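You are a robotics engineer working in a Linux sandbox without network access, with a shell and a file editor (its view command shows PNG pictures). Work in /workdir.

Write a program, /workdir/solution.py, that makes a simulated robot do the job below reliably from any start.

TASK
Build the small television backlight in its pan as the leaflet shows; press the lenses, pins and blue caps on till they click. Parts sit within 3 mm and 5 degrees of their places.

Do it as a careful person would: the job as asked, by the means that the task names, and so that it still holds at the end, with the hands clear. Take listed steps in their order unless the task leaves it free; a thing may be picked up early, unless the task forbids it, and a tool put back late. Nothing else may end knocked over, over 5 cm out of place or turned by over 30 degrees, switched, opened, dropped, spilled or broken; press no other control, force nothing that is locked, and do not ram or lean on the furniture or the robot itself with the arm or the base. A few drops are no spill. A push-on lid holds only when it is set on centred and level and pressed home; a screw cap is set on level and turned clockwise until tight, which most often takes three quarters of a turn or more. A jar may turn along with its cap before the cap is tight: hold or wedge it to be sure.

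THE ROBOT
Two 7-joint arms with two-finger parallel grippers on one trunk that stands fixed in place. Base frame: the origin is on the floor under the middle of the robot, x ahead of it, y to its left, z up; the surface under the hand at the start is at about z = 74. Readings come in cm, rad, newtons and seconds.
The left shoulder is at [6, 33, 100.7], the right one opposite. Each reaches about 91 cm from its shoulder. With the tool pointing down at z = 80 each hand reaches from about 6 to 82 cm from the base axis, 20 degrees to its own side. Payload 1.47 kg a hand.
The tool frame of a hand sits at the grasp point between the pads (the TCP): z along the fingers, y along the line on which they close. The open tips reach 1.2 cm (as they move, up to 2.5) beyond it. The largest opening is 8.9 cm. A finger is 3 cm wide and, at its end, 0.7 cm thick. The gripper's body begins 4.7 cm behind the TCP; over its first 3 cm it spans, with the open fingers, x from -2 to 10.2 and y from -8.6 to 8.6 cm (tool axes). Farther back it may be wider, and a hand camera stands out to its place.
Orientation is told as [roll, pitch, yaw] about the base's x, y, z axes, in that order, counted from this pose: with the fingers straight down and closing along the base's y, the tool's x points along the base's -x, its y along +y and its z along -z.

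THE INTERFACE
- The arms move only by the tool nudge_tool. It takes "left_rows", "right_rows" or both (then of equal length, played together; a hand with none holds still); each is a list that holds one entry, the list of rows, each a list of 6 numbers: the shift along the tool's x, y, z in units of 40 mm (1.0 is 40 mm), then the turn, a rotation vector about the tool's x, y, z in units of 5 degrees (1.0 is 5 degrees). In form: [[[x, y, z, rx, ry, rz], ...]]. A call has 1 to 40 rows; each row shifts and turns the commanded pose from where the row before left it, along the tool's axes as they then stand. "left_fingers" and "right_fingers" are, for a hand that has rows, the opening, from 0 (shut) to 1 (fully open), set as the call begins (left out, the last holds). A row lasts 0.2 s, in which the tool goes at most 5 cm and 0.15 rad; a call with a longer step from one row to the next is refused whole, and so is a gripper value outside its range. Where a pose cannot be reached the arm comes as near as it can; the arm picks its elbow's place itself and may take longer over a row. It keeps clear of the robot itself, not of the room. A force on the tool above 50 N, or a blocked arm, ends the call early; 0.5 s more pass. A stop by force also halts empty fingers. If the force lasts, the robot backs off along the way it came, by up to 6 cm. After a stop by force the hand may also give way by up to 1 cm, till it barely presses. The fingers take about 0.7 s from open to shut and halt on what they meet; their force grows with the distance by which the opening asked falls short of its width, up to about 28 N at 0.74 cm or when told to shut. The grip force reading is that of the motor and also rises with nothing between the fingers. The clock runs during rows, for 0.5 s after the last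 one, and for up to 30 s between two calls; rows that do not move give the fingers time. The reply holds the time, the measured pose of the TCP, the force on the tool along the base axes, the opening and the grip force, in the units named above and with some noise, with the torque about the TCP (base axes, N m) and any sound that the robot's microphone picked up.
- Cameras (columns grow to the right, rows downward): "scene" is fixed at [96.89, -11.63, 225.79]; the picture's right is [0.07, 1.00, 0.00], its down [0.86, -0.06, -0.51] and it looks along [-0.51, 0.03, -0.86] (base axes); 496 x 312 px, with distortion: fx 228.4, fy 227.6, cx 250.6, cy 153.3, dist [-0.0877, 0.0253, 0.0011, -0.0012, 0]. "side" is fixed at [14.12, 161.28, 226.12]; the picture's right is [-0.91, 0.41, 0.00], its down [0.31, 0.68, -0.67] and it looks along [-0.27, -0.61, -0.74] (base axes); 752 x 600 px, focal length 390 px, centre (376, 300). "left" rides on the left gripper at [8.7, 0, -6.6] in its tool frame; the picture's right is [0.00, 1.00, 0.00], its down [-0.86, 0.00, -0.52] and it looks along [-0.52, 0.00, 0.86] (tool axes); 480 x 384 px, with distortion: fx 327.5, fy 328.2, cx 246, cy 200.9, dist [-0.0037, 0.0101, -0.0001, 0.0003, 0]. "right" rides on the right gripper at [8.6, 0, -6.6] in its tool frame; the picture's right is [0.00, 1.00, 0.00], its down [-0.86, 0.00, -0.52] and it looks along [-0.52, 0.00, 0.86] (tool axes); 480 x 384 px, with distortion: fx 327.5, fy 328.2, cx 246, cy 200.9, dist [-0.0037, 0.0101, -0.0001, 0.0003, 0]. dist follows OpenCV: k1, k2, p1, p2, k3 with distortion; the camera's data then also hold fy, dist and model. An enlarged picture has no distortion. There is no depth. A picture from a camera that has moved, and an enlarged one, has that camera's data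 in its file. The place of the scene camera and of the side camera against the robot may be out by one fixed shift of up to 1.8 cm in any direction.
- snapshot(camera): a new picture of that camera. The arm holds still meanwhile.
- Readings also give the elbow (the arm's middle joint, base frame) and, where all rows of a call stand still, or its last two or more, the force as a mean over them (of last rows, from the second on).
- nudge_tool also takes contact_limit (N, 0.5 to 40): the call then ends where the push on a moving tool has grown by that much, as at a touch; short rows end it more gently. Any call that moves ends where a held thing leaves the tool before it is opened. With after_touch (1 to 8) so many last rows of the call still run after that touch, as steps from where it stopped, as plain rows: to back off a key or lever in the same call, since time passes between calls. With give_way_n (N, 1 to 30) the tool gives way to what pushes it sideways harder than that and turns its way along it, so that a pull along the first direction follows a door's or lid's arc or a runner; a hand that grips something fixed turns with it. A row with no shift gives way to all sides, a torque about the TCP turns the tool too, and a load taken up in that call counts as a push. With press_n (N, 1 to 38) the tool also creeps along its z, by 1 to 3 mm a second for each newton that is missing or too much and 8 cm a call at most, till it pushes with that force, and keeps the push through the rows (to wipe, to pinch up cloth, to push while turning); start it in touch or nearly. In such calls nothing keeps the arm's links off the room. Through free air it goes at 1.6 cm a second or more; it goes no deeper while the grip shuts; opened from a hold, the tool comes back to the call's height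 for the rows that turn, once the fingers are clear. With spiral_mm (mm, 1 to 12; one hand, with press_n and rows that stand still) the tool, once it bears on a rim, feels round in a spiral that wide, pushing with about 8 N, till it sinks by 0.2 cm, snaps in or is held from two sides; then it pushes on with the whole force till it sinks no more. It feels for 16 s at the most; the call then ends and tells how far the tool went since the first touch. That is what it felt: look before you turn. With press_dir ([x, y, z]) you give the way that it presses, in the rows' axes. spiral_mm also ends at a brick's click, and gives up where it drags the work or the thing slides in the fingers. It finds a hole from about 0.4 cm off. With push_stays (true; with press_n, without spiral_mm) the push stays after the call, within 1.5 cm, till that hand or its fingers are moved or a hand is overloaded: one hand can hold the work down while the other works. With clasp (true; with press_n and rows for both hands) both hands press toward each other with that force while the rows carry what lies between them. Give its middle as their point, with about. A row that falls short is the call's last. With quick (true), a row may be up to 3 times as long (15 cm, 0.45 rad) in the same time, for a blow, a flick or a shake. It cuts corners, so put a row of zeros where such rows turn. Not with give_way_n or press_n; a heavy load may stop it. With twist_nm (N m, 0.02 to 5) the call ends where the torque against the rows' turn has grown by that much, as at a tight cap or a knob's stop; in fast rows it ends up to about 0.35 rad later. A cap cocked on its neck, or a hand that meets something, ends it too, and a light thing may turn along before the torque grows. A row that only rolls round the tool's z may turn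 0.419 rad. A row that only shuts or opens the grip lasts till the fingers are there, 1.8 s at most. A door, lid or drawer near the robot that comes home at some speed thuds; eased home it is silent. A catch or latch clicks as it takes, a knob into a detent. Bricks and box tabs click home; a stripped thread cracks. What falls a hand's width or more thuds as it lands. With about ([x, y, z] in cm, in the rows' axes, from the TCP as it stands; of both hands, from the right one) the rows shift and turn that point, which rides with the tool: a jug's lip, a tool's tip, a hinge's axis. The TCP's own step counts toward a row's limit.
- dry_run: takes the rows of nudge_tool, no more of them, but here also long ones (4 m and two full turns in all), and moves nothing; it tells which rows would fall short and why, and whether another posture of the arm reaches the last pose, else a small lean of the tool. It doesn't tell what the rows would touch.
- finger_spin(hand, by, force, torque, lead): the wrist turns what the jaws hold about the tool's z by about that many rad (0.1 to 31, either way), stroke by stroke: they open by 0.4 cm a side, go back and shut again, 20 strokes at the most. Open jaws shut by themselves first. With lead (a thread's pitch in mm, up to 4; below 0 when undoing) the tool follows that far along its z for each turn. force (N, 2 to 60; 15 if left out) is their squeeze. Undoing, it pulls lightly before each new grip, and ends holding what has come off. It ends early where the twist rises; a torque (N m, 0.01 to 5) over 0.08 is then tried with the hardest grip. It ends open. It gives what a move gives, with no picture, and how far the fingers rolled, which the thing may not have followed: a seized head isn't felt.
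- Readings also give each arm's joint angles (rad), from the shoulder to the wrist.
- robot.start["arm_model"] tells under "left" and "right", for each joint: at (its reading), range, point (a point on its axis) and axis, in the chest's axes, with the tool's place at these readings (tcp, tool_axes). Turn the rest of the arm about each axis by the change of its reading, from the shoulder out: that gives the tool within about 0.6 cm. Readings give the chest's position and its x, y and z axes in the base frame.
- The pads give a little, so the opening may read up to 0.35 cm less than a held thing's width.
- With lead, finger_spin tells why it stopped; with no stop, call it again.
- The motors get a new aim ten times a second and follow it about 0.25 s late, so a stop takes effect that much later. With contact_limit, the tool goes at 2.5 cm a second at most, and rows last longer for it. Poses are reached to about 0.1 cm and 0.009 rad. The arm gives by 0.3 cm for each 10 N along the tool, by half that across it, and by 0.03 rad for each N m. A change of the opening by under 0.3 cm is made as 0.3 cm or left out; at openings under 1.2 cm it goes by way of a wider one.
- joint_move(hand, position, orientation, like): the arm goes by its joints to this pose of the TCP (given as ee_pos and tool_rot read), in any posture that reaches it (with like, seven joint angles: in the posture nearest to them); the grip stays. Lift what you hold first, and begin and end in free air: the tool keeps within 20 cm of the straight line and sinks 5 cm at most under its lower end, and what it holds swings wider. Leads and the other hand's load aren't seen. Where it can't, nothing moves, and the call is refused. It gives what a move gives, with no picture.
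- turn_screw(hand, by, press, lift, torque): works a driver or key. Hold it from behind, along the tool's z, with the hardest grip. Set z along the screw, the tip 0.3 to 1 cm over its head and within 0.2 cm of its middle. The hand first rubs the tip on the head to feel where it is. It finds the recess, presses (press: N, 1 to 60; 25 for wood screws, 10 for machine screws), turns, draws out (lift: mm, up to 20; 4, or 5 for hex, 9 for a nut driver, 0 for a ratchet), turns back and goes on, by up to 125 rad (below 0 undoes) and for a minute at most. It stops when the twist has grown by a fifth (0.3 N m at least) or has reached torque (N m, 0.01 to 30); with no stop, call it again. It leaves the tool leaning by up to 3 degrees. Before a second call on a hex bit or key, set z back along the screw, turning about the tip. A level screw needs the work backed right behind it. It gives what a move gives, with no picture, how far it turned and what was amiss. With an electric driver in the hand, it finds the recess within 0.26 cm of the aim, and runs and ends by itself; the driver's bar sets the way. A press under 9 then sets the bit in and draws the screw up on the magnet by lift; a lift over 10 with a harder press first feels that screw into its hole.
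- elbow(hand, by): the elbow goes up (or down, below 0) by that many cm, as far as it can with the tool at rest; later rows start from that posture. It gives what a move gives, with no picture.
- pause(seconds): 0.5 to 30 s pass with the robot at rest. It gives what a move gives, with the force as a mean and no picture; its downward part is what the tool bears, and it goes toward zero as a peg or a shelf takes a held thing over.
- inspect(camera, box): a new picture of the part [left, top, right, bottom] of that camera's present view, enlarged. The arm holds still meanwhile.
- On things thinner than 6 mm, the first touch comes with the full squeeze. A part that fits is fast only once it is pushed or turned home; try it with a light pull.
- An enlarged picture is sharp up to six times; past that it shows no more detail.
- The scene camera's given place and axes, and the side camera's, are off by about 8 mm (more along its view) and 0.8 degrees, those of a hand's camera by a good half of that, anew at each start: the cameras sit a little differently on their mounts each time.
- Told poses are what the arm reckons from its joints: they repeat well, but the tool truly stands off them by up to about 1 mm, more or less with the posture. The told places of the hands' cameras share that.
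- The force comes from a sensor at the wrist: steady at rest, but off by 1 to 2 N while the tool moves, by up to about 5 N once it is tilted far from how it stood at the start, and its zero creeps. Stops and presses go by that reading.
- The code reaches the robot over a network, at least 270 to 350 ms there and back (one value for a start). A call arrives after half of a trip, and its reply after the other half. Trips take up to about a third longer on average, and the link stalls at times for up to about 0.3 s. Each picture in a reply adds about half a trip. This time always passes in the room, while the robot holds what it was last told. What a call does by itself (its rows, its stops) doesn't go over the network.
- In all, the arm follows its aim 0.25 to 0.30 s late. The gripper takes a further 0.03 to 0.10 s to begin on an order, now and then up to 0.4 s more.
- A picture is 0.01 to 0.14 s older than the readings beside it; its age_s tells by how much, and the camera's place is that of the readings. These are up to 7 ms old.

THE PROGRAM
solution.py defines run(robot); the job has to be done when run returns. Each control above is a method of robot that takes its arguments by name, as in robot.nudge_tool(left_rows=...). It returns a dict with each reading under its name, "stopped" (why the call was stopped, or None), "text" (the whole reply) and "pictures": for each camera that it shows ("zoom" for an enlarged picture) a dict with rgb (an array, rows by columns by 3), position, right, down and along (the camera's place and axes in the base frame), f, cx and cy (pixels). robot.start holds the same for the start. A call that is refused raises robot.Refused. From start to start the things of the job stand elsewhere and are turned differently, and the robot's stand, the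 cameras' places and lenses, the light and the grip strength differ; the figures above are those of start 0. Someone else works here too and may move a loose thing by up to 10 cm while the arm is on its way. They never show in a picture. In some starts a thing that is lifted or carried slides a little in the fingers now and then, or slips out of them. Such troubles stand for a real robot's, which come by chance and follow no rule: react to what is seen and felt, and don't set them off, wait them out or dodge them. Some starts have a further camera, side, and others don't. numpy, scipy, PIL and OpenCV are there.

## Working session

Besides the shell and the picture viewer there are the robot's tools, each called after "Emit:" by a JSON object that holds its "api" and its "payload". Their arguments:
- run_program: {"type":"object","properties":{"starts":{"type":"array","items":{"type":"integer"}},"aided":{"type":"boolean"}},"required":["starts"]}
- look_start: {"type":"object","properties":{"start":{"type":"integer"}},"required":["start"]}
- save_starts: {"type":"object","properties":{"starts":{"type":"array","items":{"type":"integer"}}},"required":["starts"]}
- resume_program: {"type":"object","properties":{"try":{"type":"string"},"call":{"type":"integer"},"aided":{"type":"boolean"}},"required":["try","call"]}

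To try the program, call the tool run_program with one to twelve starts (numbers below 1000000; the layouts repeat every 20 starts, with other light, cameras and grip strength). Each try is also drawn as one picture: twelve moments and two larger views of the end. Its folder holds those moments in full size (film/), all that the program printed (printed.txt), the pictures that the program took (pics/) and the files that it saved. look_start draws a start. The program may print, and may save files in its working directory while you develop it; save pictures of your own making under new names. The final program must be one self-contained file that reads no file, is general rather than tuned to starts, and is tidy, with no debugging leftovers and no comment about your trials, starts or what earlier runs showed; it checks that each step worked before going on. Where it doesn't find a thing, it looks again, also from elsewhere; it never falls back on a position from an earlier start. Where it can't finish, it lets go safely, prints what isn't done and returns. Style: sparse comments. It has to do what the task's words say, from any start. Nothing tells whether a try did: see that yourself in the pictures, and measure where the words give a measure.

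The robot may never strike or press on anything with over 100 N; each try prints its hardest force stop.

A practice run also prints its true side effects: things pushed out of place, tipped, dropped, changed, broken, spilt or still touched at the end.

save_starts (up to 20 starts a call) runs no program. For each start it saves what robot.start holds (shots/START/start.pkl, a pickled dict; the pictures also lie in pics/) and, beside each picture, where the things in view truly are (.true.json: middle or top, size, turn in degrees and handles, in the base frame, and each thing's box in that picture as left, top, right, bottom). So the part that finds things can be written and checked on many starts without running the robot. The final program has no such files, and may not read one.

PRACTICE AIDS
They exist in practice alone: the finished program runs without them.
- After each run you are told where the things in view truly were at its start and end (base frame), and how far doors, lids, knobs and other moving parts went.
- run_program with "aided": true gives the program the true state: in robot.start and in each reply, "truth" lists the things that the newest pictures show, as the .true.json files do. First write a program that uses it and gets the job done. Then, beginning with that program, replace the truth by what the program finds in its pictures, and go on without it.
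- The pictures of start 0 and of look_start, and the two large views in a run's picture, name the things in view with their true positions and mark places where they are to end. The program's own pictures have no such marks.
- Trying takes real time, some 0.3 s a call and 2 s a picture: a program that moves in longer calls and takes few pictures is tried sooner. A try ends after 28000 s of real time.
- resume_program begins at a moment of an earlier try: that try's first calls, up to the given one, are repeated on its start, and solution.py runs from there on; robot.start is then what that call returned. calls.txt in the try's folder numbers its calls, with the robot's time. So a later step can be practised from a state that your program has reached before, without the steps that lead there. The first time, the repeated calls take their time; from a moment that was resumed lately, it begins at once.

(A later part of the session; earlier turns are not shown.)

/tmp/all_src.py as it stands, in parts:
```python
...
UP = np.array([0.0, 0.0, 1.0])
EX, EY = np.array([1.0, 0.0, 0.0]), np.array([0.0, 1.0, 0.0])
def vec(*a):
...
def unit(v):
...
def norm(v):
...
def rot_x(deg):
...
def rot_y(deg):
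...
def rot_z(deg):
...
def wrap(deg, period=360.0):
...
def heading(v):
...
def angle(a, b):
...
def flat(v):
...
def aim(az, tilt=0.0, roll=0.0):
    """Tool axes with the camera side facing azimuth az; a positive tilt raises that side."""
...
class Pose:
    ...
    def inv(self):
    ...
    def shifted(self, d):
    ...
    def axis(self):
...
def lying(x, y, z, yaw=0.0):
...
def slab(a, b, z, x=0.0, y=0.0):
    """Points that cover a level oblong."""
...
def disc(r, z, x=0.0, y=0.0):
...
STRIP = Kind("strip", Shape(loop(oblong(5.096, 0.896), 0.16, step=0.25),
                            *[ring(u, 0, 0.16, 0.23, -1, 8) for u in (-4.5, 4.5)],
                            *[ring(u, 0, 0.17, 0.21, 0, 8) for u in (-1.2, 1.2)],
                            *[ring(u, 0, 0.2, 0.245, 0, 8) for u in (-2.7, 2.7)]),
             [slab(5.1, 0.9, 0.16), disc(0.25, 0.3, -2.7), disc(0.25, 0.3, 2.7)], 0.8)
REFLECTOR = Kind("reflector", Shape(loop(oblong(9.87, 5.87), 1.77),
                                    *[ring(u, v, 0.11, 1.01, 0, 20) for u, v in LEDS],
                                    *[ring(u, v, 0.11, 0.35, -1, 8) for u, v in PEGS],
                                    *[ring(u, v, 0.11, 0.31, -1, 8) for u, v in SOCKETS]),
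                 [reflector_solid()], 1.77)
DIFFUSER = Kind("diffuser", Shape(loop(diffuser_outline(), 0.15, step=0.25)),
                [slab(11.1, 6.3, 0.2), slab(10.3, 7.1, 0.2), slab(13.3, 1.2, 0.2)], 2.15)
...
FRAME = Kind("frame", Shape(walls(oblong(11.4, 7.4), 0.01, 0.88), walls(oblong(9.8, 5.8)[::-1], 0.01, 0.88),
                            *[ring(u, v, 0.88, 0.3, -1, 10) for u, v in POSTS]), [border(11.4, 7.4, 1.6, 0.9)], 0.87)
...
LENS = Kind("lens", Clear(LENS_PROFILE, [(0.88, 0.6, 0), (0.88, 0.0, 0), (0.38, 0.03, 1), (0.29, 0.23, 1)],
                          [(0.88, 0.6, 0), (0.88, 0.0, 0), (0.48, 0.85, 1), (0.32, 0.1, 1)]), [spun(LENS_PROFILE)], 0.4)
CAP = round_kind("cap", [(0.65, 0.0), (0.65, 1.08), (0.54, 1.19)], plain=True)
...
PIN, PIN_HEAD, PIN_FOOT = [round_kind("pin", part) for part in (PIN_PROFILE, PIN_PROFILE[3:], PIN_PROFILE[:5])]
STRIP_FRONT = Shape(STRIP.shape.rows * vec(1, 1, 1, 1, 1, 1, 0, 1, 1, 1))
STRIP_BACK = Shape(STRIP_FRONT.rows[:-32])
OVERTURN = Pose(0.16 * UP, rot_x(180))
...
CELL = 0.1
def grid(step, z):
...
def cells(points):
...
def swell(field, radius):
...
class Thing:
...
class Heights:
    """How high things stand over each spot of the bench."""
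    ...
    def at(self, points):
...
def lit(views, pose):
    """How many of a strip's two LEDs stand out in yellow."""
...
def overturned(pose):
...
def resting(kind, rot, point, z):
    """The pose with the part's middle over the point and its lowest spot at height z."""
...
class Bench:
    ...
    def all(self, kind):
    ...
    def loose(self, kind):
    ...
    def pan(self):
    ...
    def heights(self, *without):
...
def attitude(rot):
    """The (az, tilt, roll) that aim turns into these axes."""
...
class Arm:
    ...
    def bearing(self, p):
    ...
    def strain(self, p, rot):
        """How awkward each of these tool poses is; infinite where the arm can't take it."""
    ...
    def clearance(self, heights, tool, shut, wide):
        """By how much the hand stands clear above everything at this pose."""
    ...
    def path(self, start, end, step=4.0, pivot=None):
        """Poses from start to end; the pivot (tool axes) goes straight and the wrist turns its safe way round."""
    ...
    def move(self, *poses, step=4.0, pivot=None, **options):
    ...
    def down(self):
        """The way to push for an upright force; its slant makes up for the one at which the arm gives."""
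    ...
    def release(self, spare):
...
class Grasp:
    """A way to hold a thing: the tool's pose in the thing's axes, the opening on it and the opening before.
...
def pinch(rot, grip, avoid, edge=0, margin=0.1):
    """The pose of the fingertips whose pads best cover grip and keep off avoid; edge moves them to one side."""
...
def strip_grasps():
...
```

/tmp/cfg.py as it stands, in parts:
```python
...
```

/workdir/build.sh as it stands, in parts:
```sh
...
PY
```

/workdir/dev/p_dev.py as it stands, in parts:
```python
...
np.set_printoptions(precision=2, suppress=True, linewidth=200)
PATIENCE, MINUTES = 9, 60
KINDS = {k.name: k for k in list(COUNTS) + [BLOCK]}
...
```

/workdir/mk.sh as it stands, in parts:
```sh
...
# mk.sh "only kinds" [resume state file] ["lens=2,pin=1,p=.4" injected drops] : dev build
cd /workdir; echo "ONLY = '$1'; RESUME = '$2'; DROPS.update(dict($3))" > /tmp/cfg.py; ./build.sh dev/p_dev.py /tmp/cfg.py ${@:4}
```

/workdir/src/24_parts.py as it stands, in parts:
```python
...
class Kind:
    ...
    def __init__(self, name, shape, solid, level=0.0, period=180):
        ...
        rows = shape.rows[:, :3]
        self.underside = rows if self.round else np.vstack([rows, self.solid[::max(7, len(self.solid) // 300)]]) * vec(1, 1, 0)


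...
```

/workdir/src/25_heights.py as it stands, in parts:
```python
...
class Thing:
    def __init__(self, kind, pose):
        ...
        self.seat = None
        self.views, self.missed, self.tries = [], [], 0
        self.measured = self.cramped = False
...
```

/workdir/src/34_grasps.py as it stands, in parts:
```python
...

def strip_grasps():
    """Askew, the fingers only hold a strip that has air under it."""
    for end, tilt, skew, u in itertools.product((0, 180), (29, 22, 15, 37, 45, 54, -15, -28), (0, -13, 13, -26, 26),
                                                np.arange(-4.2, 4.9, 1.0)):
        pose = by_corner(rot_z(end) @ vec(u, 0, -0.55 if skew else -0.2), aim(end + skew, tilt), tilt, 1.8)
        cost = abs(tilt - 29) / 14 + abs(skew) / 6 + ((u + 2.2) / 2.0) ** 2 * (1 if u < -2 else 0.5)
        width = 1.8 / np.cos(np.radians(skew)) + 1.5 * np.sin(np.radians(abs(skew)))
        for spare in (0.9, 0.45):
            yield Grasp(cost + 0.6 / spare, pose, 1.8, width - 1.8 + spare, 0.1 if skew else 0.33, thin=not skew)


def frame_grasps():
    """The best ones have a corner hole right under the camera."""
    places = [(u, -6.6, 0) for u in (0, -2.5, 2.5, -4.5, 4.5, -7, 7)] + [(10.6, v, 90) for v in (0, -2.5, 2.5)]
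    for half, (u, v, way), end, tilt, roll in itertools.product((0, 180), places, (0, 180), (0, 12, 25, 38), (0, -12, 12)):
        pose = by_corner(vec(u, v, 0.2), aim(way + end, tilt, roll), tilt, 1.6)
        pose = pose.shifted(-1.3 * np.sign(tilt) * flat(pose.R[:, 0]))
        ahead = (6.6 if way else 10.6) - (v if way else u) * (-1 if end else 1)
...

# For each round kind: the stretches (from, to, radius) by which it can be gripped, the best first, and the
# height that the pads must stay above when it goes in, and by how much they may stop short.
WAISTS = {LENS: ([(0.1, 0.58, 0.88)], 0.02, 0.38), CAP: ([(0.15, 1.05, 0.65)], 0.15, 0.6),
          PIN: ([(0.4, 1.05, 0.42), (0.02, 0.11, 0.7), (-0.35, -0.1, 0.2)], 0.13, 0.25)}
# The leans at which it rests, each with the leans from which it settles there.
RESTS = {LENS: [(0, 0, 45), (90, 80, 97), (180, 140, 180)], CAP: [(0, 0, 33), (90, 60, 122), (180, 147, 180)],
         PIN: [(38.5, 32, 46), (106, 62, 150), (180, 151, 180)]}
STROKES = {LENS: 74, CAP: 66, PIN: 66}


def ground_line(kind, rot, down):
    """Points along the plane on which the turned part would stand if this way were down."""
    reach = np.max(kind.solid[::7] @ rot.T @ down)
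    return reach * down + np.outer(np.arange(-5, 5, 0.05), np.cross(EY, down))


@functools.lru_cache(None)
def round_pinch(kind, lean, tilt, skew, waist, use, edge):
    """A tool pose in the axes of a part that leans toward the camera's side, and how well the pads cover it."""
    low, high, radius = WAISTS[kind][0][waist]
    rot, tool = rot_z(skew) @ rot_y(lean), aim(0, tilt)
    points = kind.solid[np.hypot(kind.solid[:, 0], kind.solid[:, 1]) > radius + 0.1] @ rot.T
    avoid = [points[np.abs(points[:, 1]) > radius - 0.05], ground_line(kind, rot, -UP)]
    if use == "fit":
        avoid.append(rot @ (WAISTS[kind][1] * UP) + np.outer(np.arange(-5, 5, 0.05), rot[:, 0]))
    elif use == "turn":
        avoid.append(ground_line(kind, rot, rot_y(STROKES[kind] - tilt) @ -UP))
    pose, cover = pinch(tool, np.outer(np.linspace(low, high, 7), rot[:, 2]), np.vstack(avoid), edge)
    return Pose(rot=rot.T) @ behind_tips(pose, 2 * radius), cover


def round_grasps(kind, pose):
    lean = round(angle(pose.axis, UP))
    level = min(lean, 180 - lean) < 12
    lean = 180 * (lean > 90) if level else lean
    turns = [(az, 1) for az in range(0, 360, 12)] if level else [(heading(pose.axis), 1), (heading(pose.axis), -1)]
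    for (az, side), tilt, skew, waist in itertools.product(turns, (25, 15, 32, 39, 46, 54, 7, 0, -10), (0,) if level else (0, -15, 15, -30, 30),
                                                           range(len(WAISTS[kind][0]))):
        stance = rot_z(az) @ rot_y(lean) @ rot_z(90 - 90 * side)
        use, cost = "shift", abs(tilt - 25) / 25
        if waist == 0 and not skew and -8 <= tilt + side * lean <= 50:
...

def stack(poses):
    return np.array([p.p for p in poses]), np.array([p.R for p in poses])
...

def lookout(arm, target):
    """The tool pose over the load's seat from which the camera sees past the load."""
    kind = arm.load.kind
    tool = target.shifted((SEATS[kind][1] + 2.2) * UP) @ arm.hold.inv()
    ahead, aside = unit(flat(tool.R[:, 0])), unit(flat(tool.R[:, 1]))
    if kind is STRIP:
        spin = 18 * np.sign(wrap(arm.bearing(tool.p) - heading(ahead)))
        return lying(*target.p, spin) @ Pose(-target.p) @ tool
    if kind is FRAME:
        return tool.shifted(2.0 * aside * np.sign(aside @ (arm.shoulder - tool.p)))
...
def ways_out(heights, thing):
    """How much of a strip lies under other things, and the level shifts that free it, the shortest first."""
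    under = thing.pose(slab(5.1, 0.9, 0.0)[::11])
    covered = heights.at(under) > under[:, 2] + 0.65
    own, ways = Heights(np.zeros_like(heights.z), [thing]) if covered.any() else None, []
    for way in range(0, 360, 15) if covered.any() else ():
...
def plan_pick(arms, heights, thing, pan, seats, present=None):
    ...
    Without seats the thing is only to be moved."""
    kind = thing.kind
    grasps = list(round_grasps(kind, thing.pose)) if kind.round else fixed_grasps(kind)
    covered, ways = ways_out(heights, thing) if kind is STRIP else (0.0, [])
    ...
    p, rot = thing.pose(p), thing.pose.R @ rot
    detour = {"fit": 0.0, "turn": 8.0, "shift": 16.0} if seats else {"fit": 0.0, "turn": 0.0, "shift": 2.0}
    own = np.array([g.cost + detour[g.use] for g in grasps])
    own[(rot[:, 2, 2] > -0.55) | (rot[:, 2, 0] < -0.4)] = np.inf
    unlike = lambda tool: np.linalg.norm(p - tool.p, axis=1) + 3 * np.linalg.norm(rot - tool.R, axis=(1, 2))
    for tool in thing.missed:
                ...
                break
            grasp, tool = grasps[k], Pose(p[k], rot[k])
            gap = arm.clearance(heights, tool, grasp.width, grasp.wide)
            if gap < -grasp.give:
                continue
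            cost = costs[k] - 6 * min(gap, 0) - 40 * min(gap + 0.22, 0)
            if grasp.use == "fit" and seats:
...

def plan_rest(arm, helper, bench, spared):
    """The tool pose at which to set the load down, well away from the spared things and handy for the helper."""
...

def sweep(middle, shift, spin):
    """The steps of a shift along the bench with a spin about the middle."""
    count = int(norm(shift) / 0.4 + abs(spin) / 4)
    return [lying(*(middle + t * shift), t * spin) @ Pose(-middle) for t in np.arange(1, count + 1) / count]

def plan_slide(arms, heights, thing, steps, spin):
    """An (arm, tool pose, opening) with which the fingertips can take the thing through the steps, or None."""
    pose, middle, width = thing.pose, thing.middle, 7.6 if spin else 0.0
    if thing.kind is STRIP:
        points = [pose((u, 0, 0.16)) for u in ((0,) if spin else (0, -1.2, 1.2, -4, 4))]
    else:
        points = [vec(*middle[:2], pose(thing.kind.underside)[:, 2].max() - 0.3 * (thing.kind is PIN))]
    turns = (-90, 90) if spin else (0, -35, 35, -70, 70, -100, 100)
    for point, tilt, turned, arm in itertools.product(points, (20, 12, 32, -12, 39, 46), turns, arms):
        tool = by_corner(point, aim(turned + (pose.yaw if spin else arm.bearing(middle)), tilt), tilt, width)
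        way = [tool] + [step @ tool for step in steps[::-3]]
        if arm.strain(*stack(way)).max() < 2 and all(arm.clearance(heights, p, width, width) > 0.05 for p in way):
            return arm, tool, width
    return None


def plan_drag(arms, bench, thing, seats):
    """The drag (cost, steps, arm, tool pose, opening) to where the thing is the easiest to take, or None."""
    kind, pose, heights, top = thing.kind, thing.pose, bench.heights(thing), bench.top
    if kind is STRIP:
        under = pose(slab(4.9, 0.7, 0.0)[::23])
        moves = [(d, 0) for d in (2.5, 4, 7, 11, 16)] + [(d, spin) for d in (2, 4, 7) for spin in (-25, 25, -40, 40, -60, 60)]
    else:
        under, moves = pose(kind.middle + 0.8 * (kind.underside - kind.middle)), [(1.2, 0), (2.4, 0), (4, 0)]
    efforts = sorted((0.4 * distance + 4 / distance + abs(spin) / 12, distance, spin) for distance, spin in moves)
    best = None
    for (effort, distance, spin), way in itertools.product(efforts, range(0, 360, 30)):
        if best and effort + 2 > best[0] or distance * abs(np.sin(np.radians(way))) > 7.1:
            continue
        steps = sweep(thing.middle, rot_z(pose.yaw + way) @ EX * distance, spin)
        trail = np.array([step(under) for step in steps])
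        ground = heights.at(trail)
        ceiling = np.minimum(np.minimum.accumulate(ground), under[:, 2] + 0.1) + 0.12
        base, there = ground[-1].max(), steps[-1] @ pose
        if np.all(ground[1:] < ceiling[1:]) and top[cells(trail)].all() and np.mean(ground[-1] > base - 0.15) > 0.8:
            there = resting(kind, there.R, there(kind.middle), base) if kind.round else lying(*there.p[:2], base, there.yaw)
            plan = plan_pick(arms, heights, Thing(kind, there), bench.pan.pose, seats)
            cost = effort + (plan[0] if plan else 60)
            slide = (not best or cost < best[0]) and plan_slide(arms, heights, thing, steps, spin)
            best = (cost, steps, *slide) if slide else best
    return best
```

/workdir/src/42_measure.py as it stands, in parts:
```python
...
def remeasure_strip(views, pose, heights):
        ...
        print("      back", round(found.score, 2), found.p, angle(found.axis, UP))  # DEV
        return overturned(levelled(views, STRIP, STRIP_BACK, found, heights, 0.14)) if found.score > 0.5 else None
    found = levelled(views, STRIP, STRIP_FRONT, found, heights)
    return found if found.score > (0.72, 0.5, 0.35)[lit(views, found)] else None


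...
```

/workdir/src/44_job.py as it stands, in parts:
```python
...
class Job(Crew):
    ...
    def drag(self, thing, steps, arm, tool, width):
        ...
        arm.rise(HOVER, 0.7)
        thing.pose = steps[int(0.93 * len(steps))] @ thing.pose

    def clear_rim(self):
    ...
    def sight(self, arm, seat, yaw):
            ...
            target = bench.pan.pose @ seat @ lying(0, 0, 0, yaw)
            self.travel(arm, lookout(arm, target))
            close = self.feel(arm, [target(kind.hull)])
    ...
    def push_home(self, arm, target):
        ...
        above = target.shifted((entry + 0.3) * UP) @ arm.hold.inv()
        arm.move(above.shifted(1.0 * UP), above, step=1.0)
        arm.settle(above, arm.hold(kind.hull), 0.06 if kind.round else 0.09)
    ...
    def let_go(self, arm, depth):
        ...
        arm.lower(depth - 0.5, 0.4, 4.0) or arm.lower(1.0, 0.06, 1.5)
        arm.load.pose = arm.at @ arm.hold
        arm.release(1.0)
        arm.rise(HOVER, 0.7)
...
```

View /workdir/out/m.png

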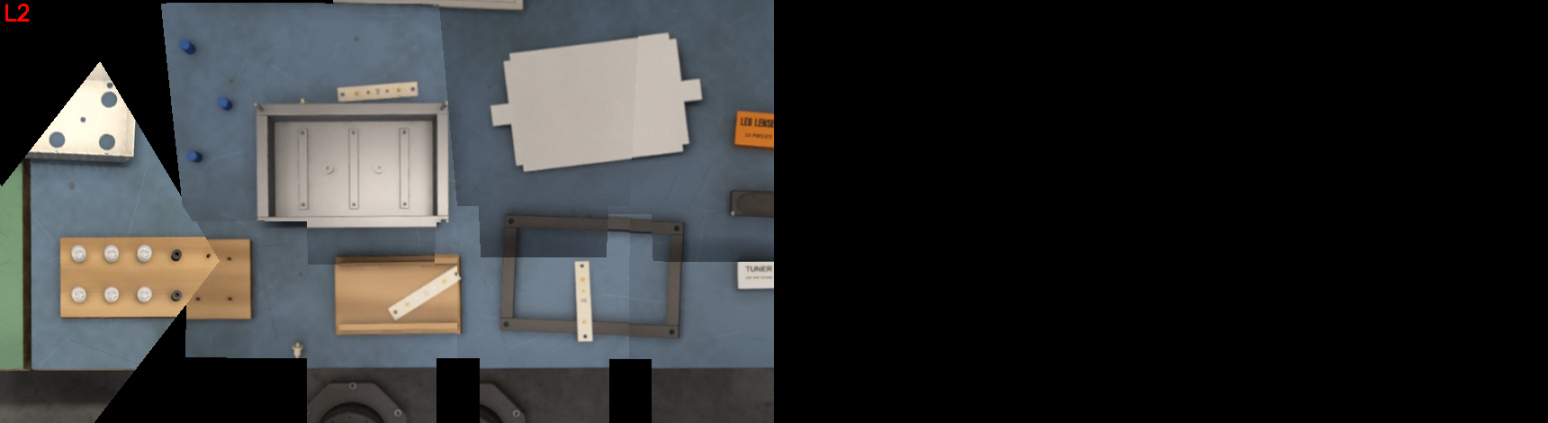

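```bash
cd /workdir && rm -rf /tmp/src_026 && cp -r src /tmp/src_026 && python3 - <<'E'
import sys; sys.path.insert(0,'dev')
from ed import *
cut('34','def strip_grasps():','def frame_grasps','''def strip_grasps():
    """Askew, the fingers only hold a strip that has air under it. One that lies on its face is turned end over end."""
    slants = [(skew, 0) for skew in (0, -13, 13, -26, 26)] + [(0, roll) for roll in (-9, 9, -18, 18, -28, 28)]
    for end, tilt, (skew, roll), u in itertools.product((0, 180), (29, 22, 15, 37, 45, 54, -15, -28), slants, np.arange(-4.2, 4.9, 1.0)):
        depth = 0.55 if skew else 0.2 + 0.9 * np.tan(np.radians(abs(roll)))
        pose = lying(0, 0, 0, end) @ Pose(rot=rot_x(roll)) @ by_corner(vec(u, 0, -depth), aim(skew, tilt), tilt, 1.8)
        cost = abs(tilt - 29) / 14 + abs(skew) / 6 + abs(roll) / 20 + ((u + 2.2) / 2.0) ** 2 * (1 if u < -2 else 0.5)
        extra = 1.8 / np.cos(np.radians(skew)) - 1.8 + 1.5 * np.sin(np.radians(abs(skew)))
        for spare in (0.9, 0.45):
            how = dict(width=1.8, spare=extra + spare, give=0.1 if skew else 0.33, thin=not skew)
            yield Grasp(cost + 0.6 / spare, pose, use="shift" if roll else "fit", **how)
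            if tilt < -20 and 3 < u < 4 and not skew and abs(roll) < 10:
                yield Grasp(abs(roll) / 5 + 0.6 / spare, OVERTURN @ pose, use="turn", **how)
            yield Grasp(cost + 0.6 / spare, OVERTURN @ pose, use="shift", **how)


''')
sub('34','''    """How much of a strip lies under other things, and the level shifts that free it, the shortest first."""
    under = thing.pose(slab(5.1, 0.9, 0.0)[::11])
    covered = heights.at(under) > under[:, 2] + 0.65
''','''    """How much of a strip is under other things (all, if one lies on it) and the shifts that free it, the shortest first."""
    under = thing.pose(slab(5.1, 0.9, 0.0)[::11])
    over = heights.at(under) - under[:, 2]
    covered = over > 0.65
    if np.mean(covered & (over < 1.35)) > 0.004:
        return 1.0, []
''')
cut('34','    detour = {"fit": 0.0, "turn": 8.0','    unlike = lambda','''    patience = 0.6 ** len(thing.missed)
    detour = {"fit": 0.0, "turn": 8.0 * patience, "shift": 16.0 * patience} if seats else {"fit": 0.0, "turn": 0.0, "shift": 2.0}
    own = np.array([g.cost + detour[g.use] + 8 * g.thin * abs(r[2, 1]) for g, r in zip(grasps, rot)])
    own[(rot[:, 2, 2] > -0.55) | (rot[:, 2, 0] < -0.6)] = np.inf
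''')
E
./mk.sh "" && cd dev && cat > t_turn.py <<'E'
from st import *
J=job_at('025_start89',227); B=J.bench
G=[g for g in fixed_grasps(STRIP) if g.use=='turn' and g.cost<.7]; print(len(G))
arm=J.arms[1]
for d in range(40,80,4):
    row=''
    for a in range(0,180,15):
        P=lying(*(flat(arm.shoulder)+d*EX)[:2],74.14,a)@OVERTURN
        c=arm.strain(*stack([P@g.pose for g in G])).min(); row+=' %4.1f'%c
    print(d,row)
print('set down tilt 84')
for d in range(40,92,4):
    T=[Pose(flat(arm.shoulder)+d*EX+81*UP,aim(a,84)) for a in range(-90,91,15)]
    print(d,' '.join('%4.1f'%c for c in arm.strain(*stack(T))))
for lean in (180,90):
  for tilt in (-14,-10,-7,0,7,15):
    print(lean,tilt,[ (round(c,2),(rot_y(lean)@p.p).round(2).tolist()) for p,c in (round_pinch(LENS,lean,tilt,0,0,'turn',e) for e in (0,-1.1,1.1))])
E
python3 t_turn.py
```

```text
2383 lines
2
40   0.0  0.0  0.0  0.0  0.0  0.0  0.0  0.0  0.0  0.0  0.0  0.0
44   0.0  0.0  0.0  0.0  0.0  0.0  0.1  0.0  0.0  0.0  0.0  0.0
48   0.0  0.0  0.0  0.0  0.0  0.0  0.1  0.0  0.0  0.0  0.0  0.0
52   0.0  0.0  0.0  0.0  0.0  0.0  0.1  0.0  0.0  0.0  0.0  0.0
56   inf  inf  0.8  0.0  0.0  0.1  0.1  0.1  0.0  0.0  0.8  inf
60   inf  3.7  1.1  0.6  0.3  0.1  0.1  0.1  0.3  0.6  1.1  3.7
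64   inf  3.4  1.3  0.7  0.4  0.2  0.1  0.2  0.4  0.7  1.3  3.4
68   inf  inf  1.5  0.8  0.5  0.3  0.7  0.3  0.5  0.8  1.5  inf
72   inf  inf  1.7  0.9  0.6  0.8  inf  0.8  0.6  0.9  1.7  inf
76   inf  inf  1.9  1.1  1.2  inf  inf  inf  1.2  1.1  1.9  inf
set down tilt 84
40  inf  inf  inf  inf  inf  inf  inf  inf  inf  inf  inf  inf  inf
44  inf  inf  inf  inf  inf  inf  inf  inf  inf  inf  inf  inf  inf
48  2.7  inf  inf  inf  inf  inf  inf  inf  inf  inf  inf  inf  2.7
52  2.4  2.7  inf  inf  inf  inf  inf  inf  inf  inf  inf  2.7  2.4
56  2.0  2.4  2.8  inf  inf  inf  inf  inf  inf  inf  2.8  2.4  2.0
60  1.7  2.1  2.5  inf  inf  inf  inf  inf  inf  inf  2.5  2.1  1.7
64  2.3  1.8  2.2  2.8  inf  inf  inf  inf  inf  2.8  2.2  1.8  2.3
68  inf  1.4  1.9  2.5  inf  inf  inf  inf  inf  2.5  1.9  1.4  inf
72  inf  inf  1.6  2.2  inf  inf  inf  inf  inf  2.2  1.6  inf  inf
76  inf  inf  1.7  1.9  2.7  inf  inf  inf  2.7  1.9  1.7  inf  inf
80  inf  inf  inf  1.5  2.2  inf  inf  inf  2.2  1.5  inf  inf  inf
84  inf  inf  inf  inf  1.9  2.9  inf  2.9  1.9  inf  inf  inf  inf
88  inf  inf  inf  inf  inf  inf  inf  inf  inf  inf  inf  inf  inf
180 -14 [(np.float64(-0.04), [1.28, 0.0, 2.17]), (np.float64(-0.05), [0.72, 0.0, 7.19]), (np.float64(-0.05), [1.74, 0.0, 2.18])]
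180 -10 [(np.float64(0.02), [1.12, 0.0, 2.1]), (np.float64(-0.05), [0.2, 0.0, 7.23]), (np.float64(-0.01), [1.53, 0.0, 2.1])]
180 -7 [(np.float64(0.09), [1.02, 0.0, 2.04]), (np.float64(-0.05), [-0.2, 0.0, 7.23]), (np.float64(0.06), [1.38, 0.0, 2.04])]
180 0 [(np.float64(0.3), [0.84, 0.0, 1.87]), (np.float64(-0.05), [-1.12, 0.0, 7.14]), (np.float64(0.3), [1.08, 0.0, 1.87])]
180 7 [(np.float64(0.26), [0.84, 0.0, 2.04]), (np.float64(-0.05), [-2.02, 0.0, 6.94]), (np.float64(0.26), [0.84, 0.0, 2.04])]
180 15 [(np.float64(0.23), [0.52, 0.0, 2.18]), (np.float64(-0.05), [-3.01, 0.0, 6.57]), (np.float64(0.22), [0.48, 0.0, 2.19])]
90 -14 [(np.float64(0.11), [2.17, 0.0, 2.05]), (np.float64(-0.05), [1.02, 0.0, 7.37]), (np.float64(0.11), [2.17, 0.0, 2.05])]
90 -10 [(np.float64(0.2), [1.99, 0.0, 1.99]), (np.float64(-0.05), [0.51, 0.0, 7.41]), (np.float64(0.18), [1.97, 0.0, 2.08])]
90 -7 [(np.float64(0.24), [1.84, 0.0, 2.02]), (np.float64(-0.05), [0.12, 0.0, 7.41]), (np.float64(0.24), [1.84, 0.0, 2.02])]
90 0 [(np.float64(0.3), [1.5, 0.0, 2.15]), (np.float64(-0.05), [-0.78, 0.0, 7.34]), (np.float64(0.3), [1.5, 0.0, 2.15])]
90 7 [(np.float64(0.34), [1.15, 0.0, 2.24]), (np.float64(-0.05), [-1.67, 0.0, 7.17]), (np.float64(0.34), [1.15, 0.0, 2.24])]
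90 15 [(np.float64(0.37), [0.76, 0.0, 2.28]), (np.float64(-0.05), [-2.65, 0.0, 6.84]), (np.float64(0.34), [0.9, 0.0, 2.07])]
```

```bash
cd /workdir && python3 - <<'E'
import sys; sys.path.insert(0,'dev')
from ed import *
cut('34','# For each round kind: the stretches','def stack(poses)','''# For each round kind: the stretches (from, to, radius) by which it can be gripped, the best first, and the
# height that the pads must stay above when it goes in.
WAISTS = {LENS: ([(0.05, 0.58, 0.88)], 0.02), CAP: ([(0.15, 1.05, 0.65)], 0.15),
          PIN: ([(0.4, 1.05, 0.42), (0.02, 0.11, 0.7), (-0.35, -0.1, 0.2)], 0.13)}
# The leans at which it rests, each with the leans from which it settles there.
RESTS = {LENS: [(0, 0, 45), (90, 80, 97), (180, 140, 180)], CAP: [(0, 0, 33), (90, 60, 122), (180, 147, 180)],
         PIN: [(38.5, 32, 46), (106, 62, 150), (180, 151, 180)]}
# The tilt at which the tool sets down a part that it turns.
STROKES = {LENS: 75, CAP: 66, PIN: 66, STRIP: 84}


def ground_line(kind, rot, down):
    """Points along the plane on which the turned part would stand if this way were down."""
    reach = np.max(kind.solid[::7] @ rot.T @ down)
    return reach * down + np.outer(np.arange(-5, 5, 0.05), np.cross(EY, down))


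@functools.lru_cache(None)
def round_pinch(kind, lean, tilt, skew, waist, use, edge):
    """For a part that leans toward the camera's side: a tool pose in its axes, the opening, the cover and the give."""
    low, high, radius = WAISTS[kind][0][waist]
    if abs(skew) == 90:
        low = high = radius = kind.middle[2]
    rot, tool = rot_z(skew) @ rot_y(lean), aim(0, tilt)
    avoid = [ground_line(kind, rot, -UP)]
    if kind is PIN:
        points = kind.solid[np.hypot(kind.solid[:, 0], kind.solid[:, 1]) > radius + 0.1] @ rot.T
        avoid.append(points[np.abs(points[:, 1]) > radius - 0.05])
    if use == "fit":
        avoid.append(rot @ (WAISTS[kind][1] * UP) + np.outer(np.arange(-5, 5, 0.05), rot[:, 0]))
    elif use == "turn":
        avoid.append(ground_line(kind, rot, rot_y(STROKES[kind] - tilt) @ -UP))
    grip = np.outer(np.linspace(low, high, 7), rot[:, 2])
    pose, cover = pinch(tool, grip, np.vstack(avoid), edge)
    risen = pose.inv()(grip - np.arange(0.0, 0.65, 0.05)[:, None, None] * UP)
    held = np.any((np.abs(risen[..., 0]) < 1.42) & (risen[..., 2] < -0.08), axis=1)
    give = min(0.05 * np.argmin(np.r_[held[1:], False]), 0.25 if kind is PIN else 0.6)
    return Pose(rot=rot.T) @ behind_tips(pose, 2 * radius), 2 * radius, cover, give


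def round_use(kind, lean, tilt):
    """What a square grip is good for, and its cost; the part leans toward the camera's side."""
    if -8 <= tilt + lean <= 50:
        best = 15 if kind is LENS else 25
        return "fit", abs(tilt - best) / 40 + abs(tilt + lean - best) / 25
    if any(lean - (STROKES[kind] - tilt) <= high and rest < lean - 25 for rest, _, high in RESTS[kind]):
        return "turn", abs(tilt) / 25
    return "shift", abs(tilt - 25) / 25


def round_grasps(kind, lean):
    """The grasps of a part at the origin that leans toward x."""
    level = lean % 180 == 0
    turns = [(az, 1) for az in range(0, 360, 10)] if level else [(0, 1), (0, -1)]
    skews = (0,) if level else (0, -15, 15, -30, 30) + (-90, 90) * (kind is not PIN and 70 < lean < 110)
    for (az, side), tilt, skew, waist in itertools.product(turns, (25, 15, 32, 39, 46, 54, 7, 0, -8, -18, -30), skews,
                                                           range(len(WAISTS[kind][0]))):
        stance = Pose(rot=rot_z(az) @ rot_y(lean) @ rot_z(90 - 90 * side))
        use, cost = round_use(kind, side * lean, tilt)
        if use == "fit" and (waist or skew) or use == "turn" and (abs(skew) > 20 or waist and lean < 150):
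            use, cost = "shift", abs(tilt - 25) / 25
        slant = abs(wrap(skew, 90))
        for edge in (0, -1.1, 1.1):
            tool, width, cover, give = round_pinch(kind, side * lean, tilt, skew, waist, use, edge)
            ways = [(1.0, 0), (0.5, 0)] + [(1.0, -14), (1.0, 14)] * (use == "shift" and not edge)
            for spare, roll in ways if cover > 0.06 else ():
                rolled = tool @ Pose((0, 0, 2.5), rot_x(roll)) @ Pose((0, 0, -2.5))
                yield Grasp(cost + 6 * (0.4 - cover) + slant / 8 + abs(roll) / 5 + waist + 0.7 / spare + abs(edge),
                            stance @ rolled, width, spare + slant / 25, give, use)


@functools.lru_cache(40)
def all_grasps(kind, lean):
    """The grasps of a kind, and their poses stacked."""
    fixed = {STRIP: strip_grasps, FRAME: frame_grasps, DIFFUSER: diffuser_grasps, REFLECTOR: reflector_grasps}
    grasps = list(round_grasps(kind, lean) if kind.round else fixed[kind]())
    return grasps, *stack([g.pose for g in grasps])


def footing(thing, pan):
    """The axes in which the thing's grasps are told, and the lean of a round one."""
    if not thing.kind.round:
        return thing.pose, 0
    lean = round(angle(thing.pose.axis, UP))
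    if min(lean, 180 - lean) < 12:
        return lying(*thing.pose.p, pan.yaw), 180 * (lean > 90)
    return lying(*thing.pose.p, heading(thing.pose.axis)), lean


''')
cut('34','    kind = thing.kind\n    grasps = list(round_grasps','    patience = 0.6','''    kind, (axes, lean) = thing.kind, footing(thing, pan)
    covered, ways = ways_out(heights, thing) if kind is STRIP else (0.0, [])
    if covered > (0.45 if ways else 0.03):
        return None
    grasps, p, rot = all_grasps(kind, lean)
    p, rot = axes(p), axes.R @ rot
''')
sub('34','''            grasp, tool = grasps[k], Pose(p[k], rot[k])
            gap = arm.clearance(heights, tool, grasp.width, grasp.wide)
            if gap < -grasp.give:
                continue
''','''            grasp, tool = copy.copy(grasps[k]), Pose(p[k], rot[k])
            gap = arm.clearance(heights, tool, grasp.width, grasp.wide)
            if gap < -grasp.give:
                continue
            grasp.pose = thing.pose.inv() @ tool
''')
sub('34','''def lookout(arm, target):
    """The tool pose over the load's seat from which the camera sees past the load."""
    kind = arm.load.kind
    tool = target.shifted((SEATS[kind][1] + 2.2) * UP) @ arm.hold.inv()
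    ahead, aside = unit(flat(tool.R[:, 0])), unit(flat(tool.R[:, 1]))
    if kind is STRIP:
        spin = 18 * np.sign(wrap(arm.bearing(tool.p) - heading(ahead)))
        return lying(*target.p, spin) @ Pose(-target.p) @ tool
''','''def lookout(arm, heights, target):
    """The tool pose over the load's seat from which the camera sees past the load."""
    kind = arm.load.kind
    tool = target.shifted((SEATS[kind][1] + 2.2) * UP) @ arm.hold.inv()
    ahead, aside = unit(flat(tool.R[:, 0])), unit(flat(tool.R[:, 1]))
    if kind is STRIP:
        crossed = [lying(*target.p, spin) @ Pose(-target.p) @ tool for spin in (-40, 40, -25, 25)]
        swings = vec(*[abs(wrap(attitude(pose.R)[0] - attitude(arm.goal.R)[0])) for pose in crossed])
        tool = crossed[np.argmin(arm.strain(*stack(crossed)) + swings / 60 + vec(0, 0, 1, 1))]
        return tool.shifted(np.clip(0.8 - arm.clearance(heights, tool, arm.width, arm.width), 0, 3) * UP)
''')
sub('44','self.travel(arm, lookout(arm, target))','self.travel(arm, lookout(arm, bench.heights(arm.load), target))')
sub('44','arm.move(above.shifted(1.0 * UP), above, step=1.0)','arm.move(above.shifted((1.9 if kind is STRIP else 1.0) * UP), above, step=1.0)')
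cut('34','def plan_rest(','def sweep(','''def fallen(kind, pose):
    """How a part that is let go at this pose comes to lie: a strip that stands on its end topples."""
    if kind is not STRIP or abs(pose.R[2, 0]) < 0.7:
        return pose
    up = pose.R[:, 0] * np.sign(pose.R[2, 0])
    return lying(*(pose.p - 5.1 * up + 5.1 * unit(flat(up))), heading(up))


def rest_stances(arm):
    """The (cost, tilt, roll) with which the tool can set its load down."""
    kind, hold = arm.load.kind, arm.hold
    face_down = not kind.round and (arm.origin @ hold).axis[2] < 0
    _, tilt, roll = attitude(arm.origin.R if kind.round else rot_x(180 * face_down) @ hold.R.T)
    if arm.grasp.use != "turn":
        return [(0.0, tilt, roll)]
    if kind is STRIP:
        return [(0.0, STROKES[kind], 0), (20.0, tilt, roll)]
    lean = lambda t: angle(aim(0, t) @ hold.axis, UP)
    return [(0.1 * abs(lean(t) - rest) + 0.15 * max(t - 70, 0), t, 0) for t in range(30, 77, 2) for rest, low, high in RESTS[kind]
            if low <= lean(t) <= high and rest < lean(tilt) - 25] + [(20.0, tilt, roll)]


def plan_rest(arm, helper, bench, spared):
    """The tool pose at which to set the load down, well away from the spared things and handy for the helper."""
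    kind, hold, heights = arm.load.kind, arm.hold, bench.heights(arm.load)
    small = kind.round or kind is STRIP
    taken = (heights.z > bench.table + 0.01) | swell((Heights(bench.level, spared).z > bench.table).astype(np.uint8), 2.5 if small else 0.5)
    top = bench.top if small else swell(bench.top, 2.0)
    room = cv2.distanceTransform(top & (1 - taken), cv2.DIST_L2, 5) * CELL
    spots = grid(1.5, 0.0).reshape(-1, 3)
    spots = spots[(room[cells(spots)] > 2.0) & (np.linalg.norm(spots - flat(helper.shoulder), axis=1) < 76)]
    away = np.degrees(np.arctan2(*(spots - helper.shoulder)[:, 1::-1].T))
    far = np.linalg.norm(spots - flat(helper.shoulder), axis=1)
    handy = 0.3 * np.maximum(np.abs(far - 56) - 7, 0) + 0.02 * np.linalg.norm(spots - flat(arm.goal.p), axis=1)
    p, rot, costs = [], [], []
    for (cost, tilt, roll), az in itertools.product(rest_stances(arm), range(0, 360, 15)):
        r = aim(az, tilt, roll)
        held = Pose(rot=r) @ hold
        part = fallen(kind, held)
        middle = flat(part(kind.middle))
        least = room[cells(spots[:, None] + part(kind.solid[::len(kind.solid) // (40 if kind.round else 300) + 1]) - middle)].min(1)
        own = cost + handy + np.where(least > 0.4, 0.8 * np.maximum(3.5 - least, 0) ** 2, np.inf)
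        if kind.round and 20 < angle(part.axis, UP) < 160:
            own += 0.06 * np.maximum(np.abs(wrap(heading(part.axis) - away)) - 80, 0)
        elif kind is STRIP and part.axis[2] < 0:
            own += 0.1 * np.maximum(45 - np.abs(wrap(part.yaw - away, 180)), 0)
        p.append(spots - middle + (bench.table - held(kind.outside)[:, 2].min()) * UP)
        rot.append(np.broadcast_to(r, (len(spots), 3, 3)))
        costs.append(own)
    p, rot, costs = np.vstack(p), np.vstack(rot), np.concatenate(costs)
    costs += arm.strain(p, rot)
    for k in np.argsort(costs)[:3000]:
        if np.isfinite(costs[k]) and arm.clearance(heights, Pose(p[k], rot[k]), arm.width, arm.width + 1.2) > (-0.35 if kind.round else -0.9):
            return Pose(p[k], rot[k])
    return arm.origin


''')
sub('24','''        self.underside = rows if self.round else np.vstack([rows, self.solid[::max(7, len(self.solid) // 300)]]) * vec(1, 1, 0)
''','''        rows = rows if self.round else np.vstack([rows, self.solid[::max(7, len(self.solid) // 300)]])
        self.underside = rows if self.round else rows * vec(1, 1, 0)
        self.outside = np.vstack([rows, self.underside])
''')
sub('44','arm.load.pose = arm.at @ arm.hold\n        arm.release(1.0)','arm.load.pose = fallen(arm.load.kind, arm.at @ arm.hold)\n        arm.release(1.0)')
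sub('42','''        return overturned(levelled(views, STRIP, STRIP_BACK, found, heights, 0.14)) if found.score > 0.5 else None
    found = levelled(views, STRIP, STRIP_FRONT, found, heights)
    return found if found.score > (0.72, 0.5, 0.35)[lit(views, found)] else None
''','''        return grounded(overturned(levelled(views, STRIP, STRIP_BACK, found, heights, 0.14)), heights) if found.score > 0.5 else None
    found = levelled(views, STRIP, STRIP_FRONT, found, heights)
    return grounded(found, heights) if found.score > (0.72, 0.5, 0.35)[lit(views, found)] else None


def grounded(pose, heights):
    """A strip's pose, raised or lowered a little so that it bears on what is under it."""
    points = pose(STRIP.outside)
    gaps = points[:, 2] - heights.at(points)
    gaps = np.sort(gaps[gaps > -0.35])
    if len(gaps) > 50 and gaps[4] < 0.45:
        print("      grounded", round(gaps[4], 2))  # DEV
        pose.p[2] -= gaps[4]
    return pose
''')
E
./mk.sh "" && cd dev && (python3 t_pan.py 0 0.7 > /tmp/a.txt & python3 t_pan.py 90 0.7 > /tmp/b.txt; wait; paste /tmp/a.txt /tmp/b.txt)
```

```text
2445 lines
 X X . . . . . X X X X . . .	 . . . . . . X 3 X X X . . .
 X X . . . . . X 4 5 X . . .	 X X . . . . . 3 6 X X . . .
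 X X . . . . . 5 3 4 5 . . .	 X X . . . . . 5 2 1 2 . . .
 X X . . . . . 2 2 2 2 . . .	 X X . . . . . 2 1 1 4 . . .
 . 2 . . . . . 2 1 1 1 . . .	 . X . . . . . 1 1 1 1 . . .
 X 6 . . . . . 1 1 1 1 . . .	 X 7 . . . . 3 2 2 2 1 . . .
 X 5 . . . . . . . . 1 . . .	 X 3 . . . . . 2 . . 2 . . .
 X 2 . . . . . . . . . . . .	 X 7 . . . . 1 . . . . 1 . .
 X 3 . . . . . . . . . . . .	 9 3 . . . . 4 . . . . . . .
 X 4 . . . . . . . . 1 . . .	 X 3 . . . . 4 3 . 2 0 . . .
 X 3 . . . . . 1 1 1 1 . . .	 X 9 . . . . . 3 1 1 1 . . .
 X 2 . . . . . 1 1 1 1 . . .	 X 9 . . . . . 2 1 1 0 . . .
 X 2 . . . . . 1 1 1 1 . . .	 X X . . . . . 1 1 1 1 1 . .
 X X . . . . . 6 1 1 4 . . .	 X X . . . . 7 3 1 2 2 . . .
 X X . . . . . X 2 3 X . . .	 X X . . . . 7 4 6 9 9 . . .
 . X . . . . . X 3 4 X . . .	 . X . . . . X X 9 . 9 . . .
0 49 80 13.419596910476685 [ 74.808 -22.926  74.   ] 90.59708808843571	90 62 90 8.906771898269653 [ 74.808 -22.926  74.   ] 90.59708808843571
```

```bash
cd /workdir && python3 - <<'E'
import sys; sys.path.insert(0,'dev')
from ed import *
cut('34','def plan_slide(',None,'''def plan_slide(arms, heights, thing, steps, spin):
    """An (arm, tool pose, opening) with which the fingertips can take the thing through the steps, or None."""
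    pose, middle, width = thing.pose, thing.middle, 7.6 if spin else 0.0
    if thing.kind is STRIP:
        points = [pose((u, 0, 0.16 * (pose.axis[2] > 0))) for u in ((0,) if spin else (0, -1.2, 1.2, -4, 4))]
    else:
        top = vec(*middle[:2], pose(thing.kind.underside)[:, 2].max() - 0.3 * (thing.kind is PIN))
        points = [top - 0.35 * unit(steps[-1](middle) - middle)] * int(abs(pose.axis[2]) > 0.9) + [top]
    turns = (-90, 90) if spin else (0, -20, 20, -40, 40, -60, 60, -80, 80, -100, 100)
    for point, tilt, turned, arm in itertools.product(points, (20, 12, 32, -12, 39, 46, 5, 55, 64), turns, arms):
        tool = by_corner(point, aim(turned + (pose.yaw if spin else arm.bearing(middle)), tilt), tilt, width)
        way = [tool] + [step @ tool for step in steps[::-3]]
        if arm.strain(*stack(way)).max() < 2.5 and all(arm.clearance(heights, p, width, width) > 0.05 for p in way):
            return arm, tool, width
    return None


def hindrance(arms, heights, thing):
    """How far out and how hemmed in a thing lies."""
    middle = thing.middle
    about = thing.pose(slab(6.0, 3.0, 0.0)[::37]) if thing.kind is STRIP else middle + disc(2.6, 0.0)[::13]
    far = min(norm(flat(middle - arm.shoulder)) for arm in arms)
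    return 0.8 * max(far - 64, 0) + 25 * np.mean(np.clip(heights.at(about) - middle[2], 0, 1))


def plan_drag(arms, bench, thing, seats):
    """The drag (cost, steps, arm, tool pose, opening) to where the thing is the easiest to take, or None."""
    kind, pose, heights, top = thing.kind, thing.pose, bench.heights(thing), bench.top
    if kind is STRIP:
        under = pose(slab(4.9, 0.7, 0.0 if pose.axis[2] > 0 else 0.3)[::23])
        moves = [(d, 0) for d in (2.5, 4, 7, 11, 16)] + [(d, spin) for d in (2, 4, 7) for spin in (-25, 25, -40, 40, -60, 60)]
    else:
        under, moves = pose(kind.middle + 0.8 * (kind.underside - kind.middle)), [(0.7, 0), (1.3, 0), (2.4, 0), (4, 0), (7, 0)]
    efforts = sorted((0.4 * distance + 4 / distance + abs(spin) / 12, distance, spin) for distance, spin in moves)
    best, yaw = None, pose.yaw if kind is STRIP else bench.pan.pose.yaw
    for (effort, distance, spin), way in itertools.product(efforts, range(0, 360, 30 if kind is STRIP else 15)):
        if best and effort + 2 > best[0] or distance * abs(np.sin(np.radians(way))) > 7.1:
            continue
        steps = sweep(thing.middle, rot_z(yaw + way) @ EX * distance, spin)
        trail = np.array([step(under) for step in steps])
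        ground = heights.at(trail)
        ceiling = np.minimum(np.minimum.accumulate(ground), under[:, 2] + 0.1) + 0.12
        base, there = ground[-1].max(), steps[-1] @ pose
        if np.all(ground[1:] < ceiling[1:]) and top[cells(trail)].all() and np.mean(ground[-1] > base - 0.15) > 0.8:
            level = lying(*there.p[:2], base, there.yaw) @ (Pose() if there.axis[2] > 0 else Pose(0.14 * UP) @ OVERTURN)
            there = Thing(kind, resting(kind, there.R, there(kind.middle), base) if kind.round else level)
            plan = plan_pick(arms, heights, there, bench.pan.pose, seats)
            cost = effort + (plan[0] if plan else 40 + hindrance(arms, heights, there))
            cost += sum(10 * np.exp(-norm(flat(there.middle - p)) / 2) for p in thing.stops)
            slide = (not best or cost < best[0]) and plan_slide(arms, heights, thing, steps, spin)
            best = (cost, steps, *slide) if slide else best
    return best
''')
sub('34','count = int(norm(shift) / 0.4 + abs(spin) / 4)','count = max(2, int(norm(shift) / 0.4 + abs(spin) / 4))')
sub('25','self.views, self.missed, self.tries = [], [], 0','self.views, self.missed, self.stops, self.tries = [], [], [], 0')
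sub('44','''        thing.pose = steps[int(0.93 * len(steps))] @ thing.pose
''','''        thing.stops.append(thing.middle)
        thing.pose = steps[int(0.93 * len(steps))] @ thing.pose
''')
E
./mk.sh "" && cd dev && cat > t_l2.py <<'E'
from st import *
J=job_at('025_start82',118); B=J.bench; t=B.loose(STRIP)[0]; seats=J.free_seats(STRIP)
print([(o.kind.name,o.pose.p.round(1)) for o in B.things if o.kind in (PIN,CAP)])
for i in range(5):
    t0=time.time(); P=J.plan(t,seats); print(t.pose.p,t.pose.yaw,desc(t,P))
    if P: break
    D=plan_drag(J.arms,B,t,seats); print('  drag',round(D[0],1),D[2].side,attitude(D[3].R),'%.0fs'%(time.time()-t0))
    t.stops.append(t.middle); t.pose=D[1][int(.9*len(D[1]))]@t.pose
E
(python3 t_l2.py & python3 t_pan.py 0 0.9 drag; wait)
```

```text
2457 lines
[('pin', array([47.7,  1.2, 74.9])), ('cap', array([48.8, 18.2, 73.9])), ('cap', array([72. , 14.2, 74. ])), ('cap', array([78.6, 10.3, 74.1])), ('cap', array([85.9, 14.8, 74. ]))]
[80.044 -9.017 74.   ] 93.9540376012778 NONE
  drag 53.7 right [17.956 20.     0.   ] 14s
[ 80.499 -15.59   74.   ] 93.9540376012778 NONE
  drag 7.4 right [ 3.954 20.     0.   ] 8s
[ 80.757 -19.331  74.   ] 70.51653760127779 r 2.8 fit az71 t29 r0 w2.7
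 X . . . . X X X X . .
 X . . . . d 4 5 d . .
 d . . . . 3 3 3 3 . .
 d 2 . . . . 1 1 1 . .
 d 3 . . . . . . 2 . .
 d 2 . . . . . . . . .
 d 3 . . . . . . . . .
 d 3 . . . . . . 1 . .
 d . . . . . 1 1 1 . .
 d . . . . 1 1 1 1 . .
 ? . . . . d 3 3 d . .
 . . . . . d 4 4 d . .
0 41 48 124.72156691551208 [ 74.808 -22.926  74.   ] 90.59708808843571
```

```bash
cd /workdir && python3 - <<'E'
import sys; sys.path.insert(0,'dev')
from ed import *
sub('34','''        points = [top - 0.35 * unit(steps[-1](middle) - middle)] * int(abs(pose.axis[2]) > 0.9) + [top]
''','''        points = [top + lead * unit(steps[-1](middle) - middle) for lead in ((-0.35, 0, 0.35) if abs(pose.axis[2]) > 0.9 else (0,))]
''')
sub('dev/p_dev.py','PATIENCE, MINUTES = 9, 60','PATIENCE, MINUTES = 10, 70')
sub('dev/p_dev.py','+ 1400','+ 1700')
E
./mk.sh "" "" "lens=2,pin=1,cap=1,p=.25"
```

```text
2457 lines
```

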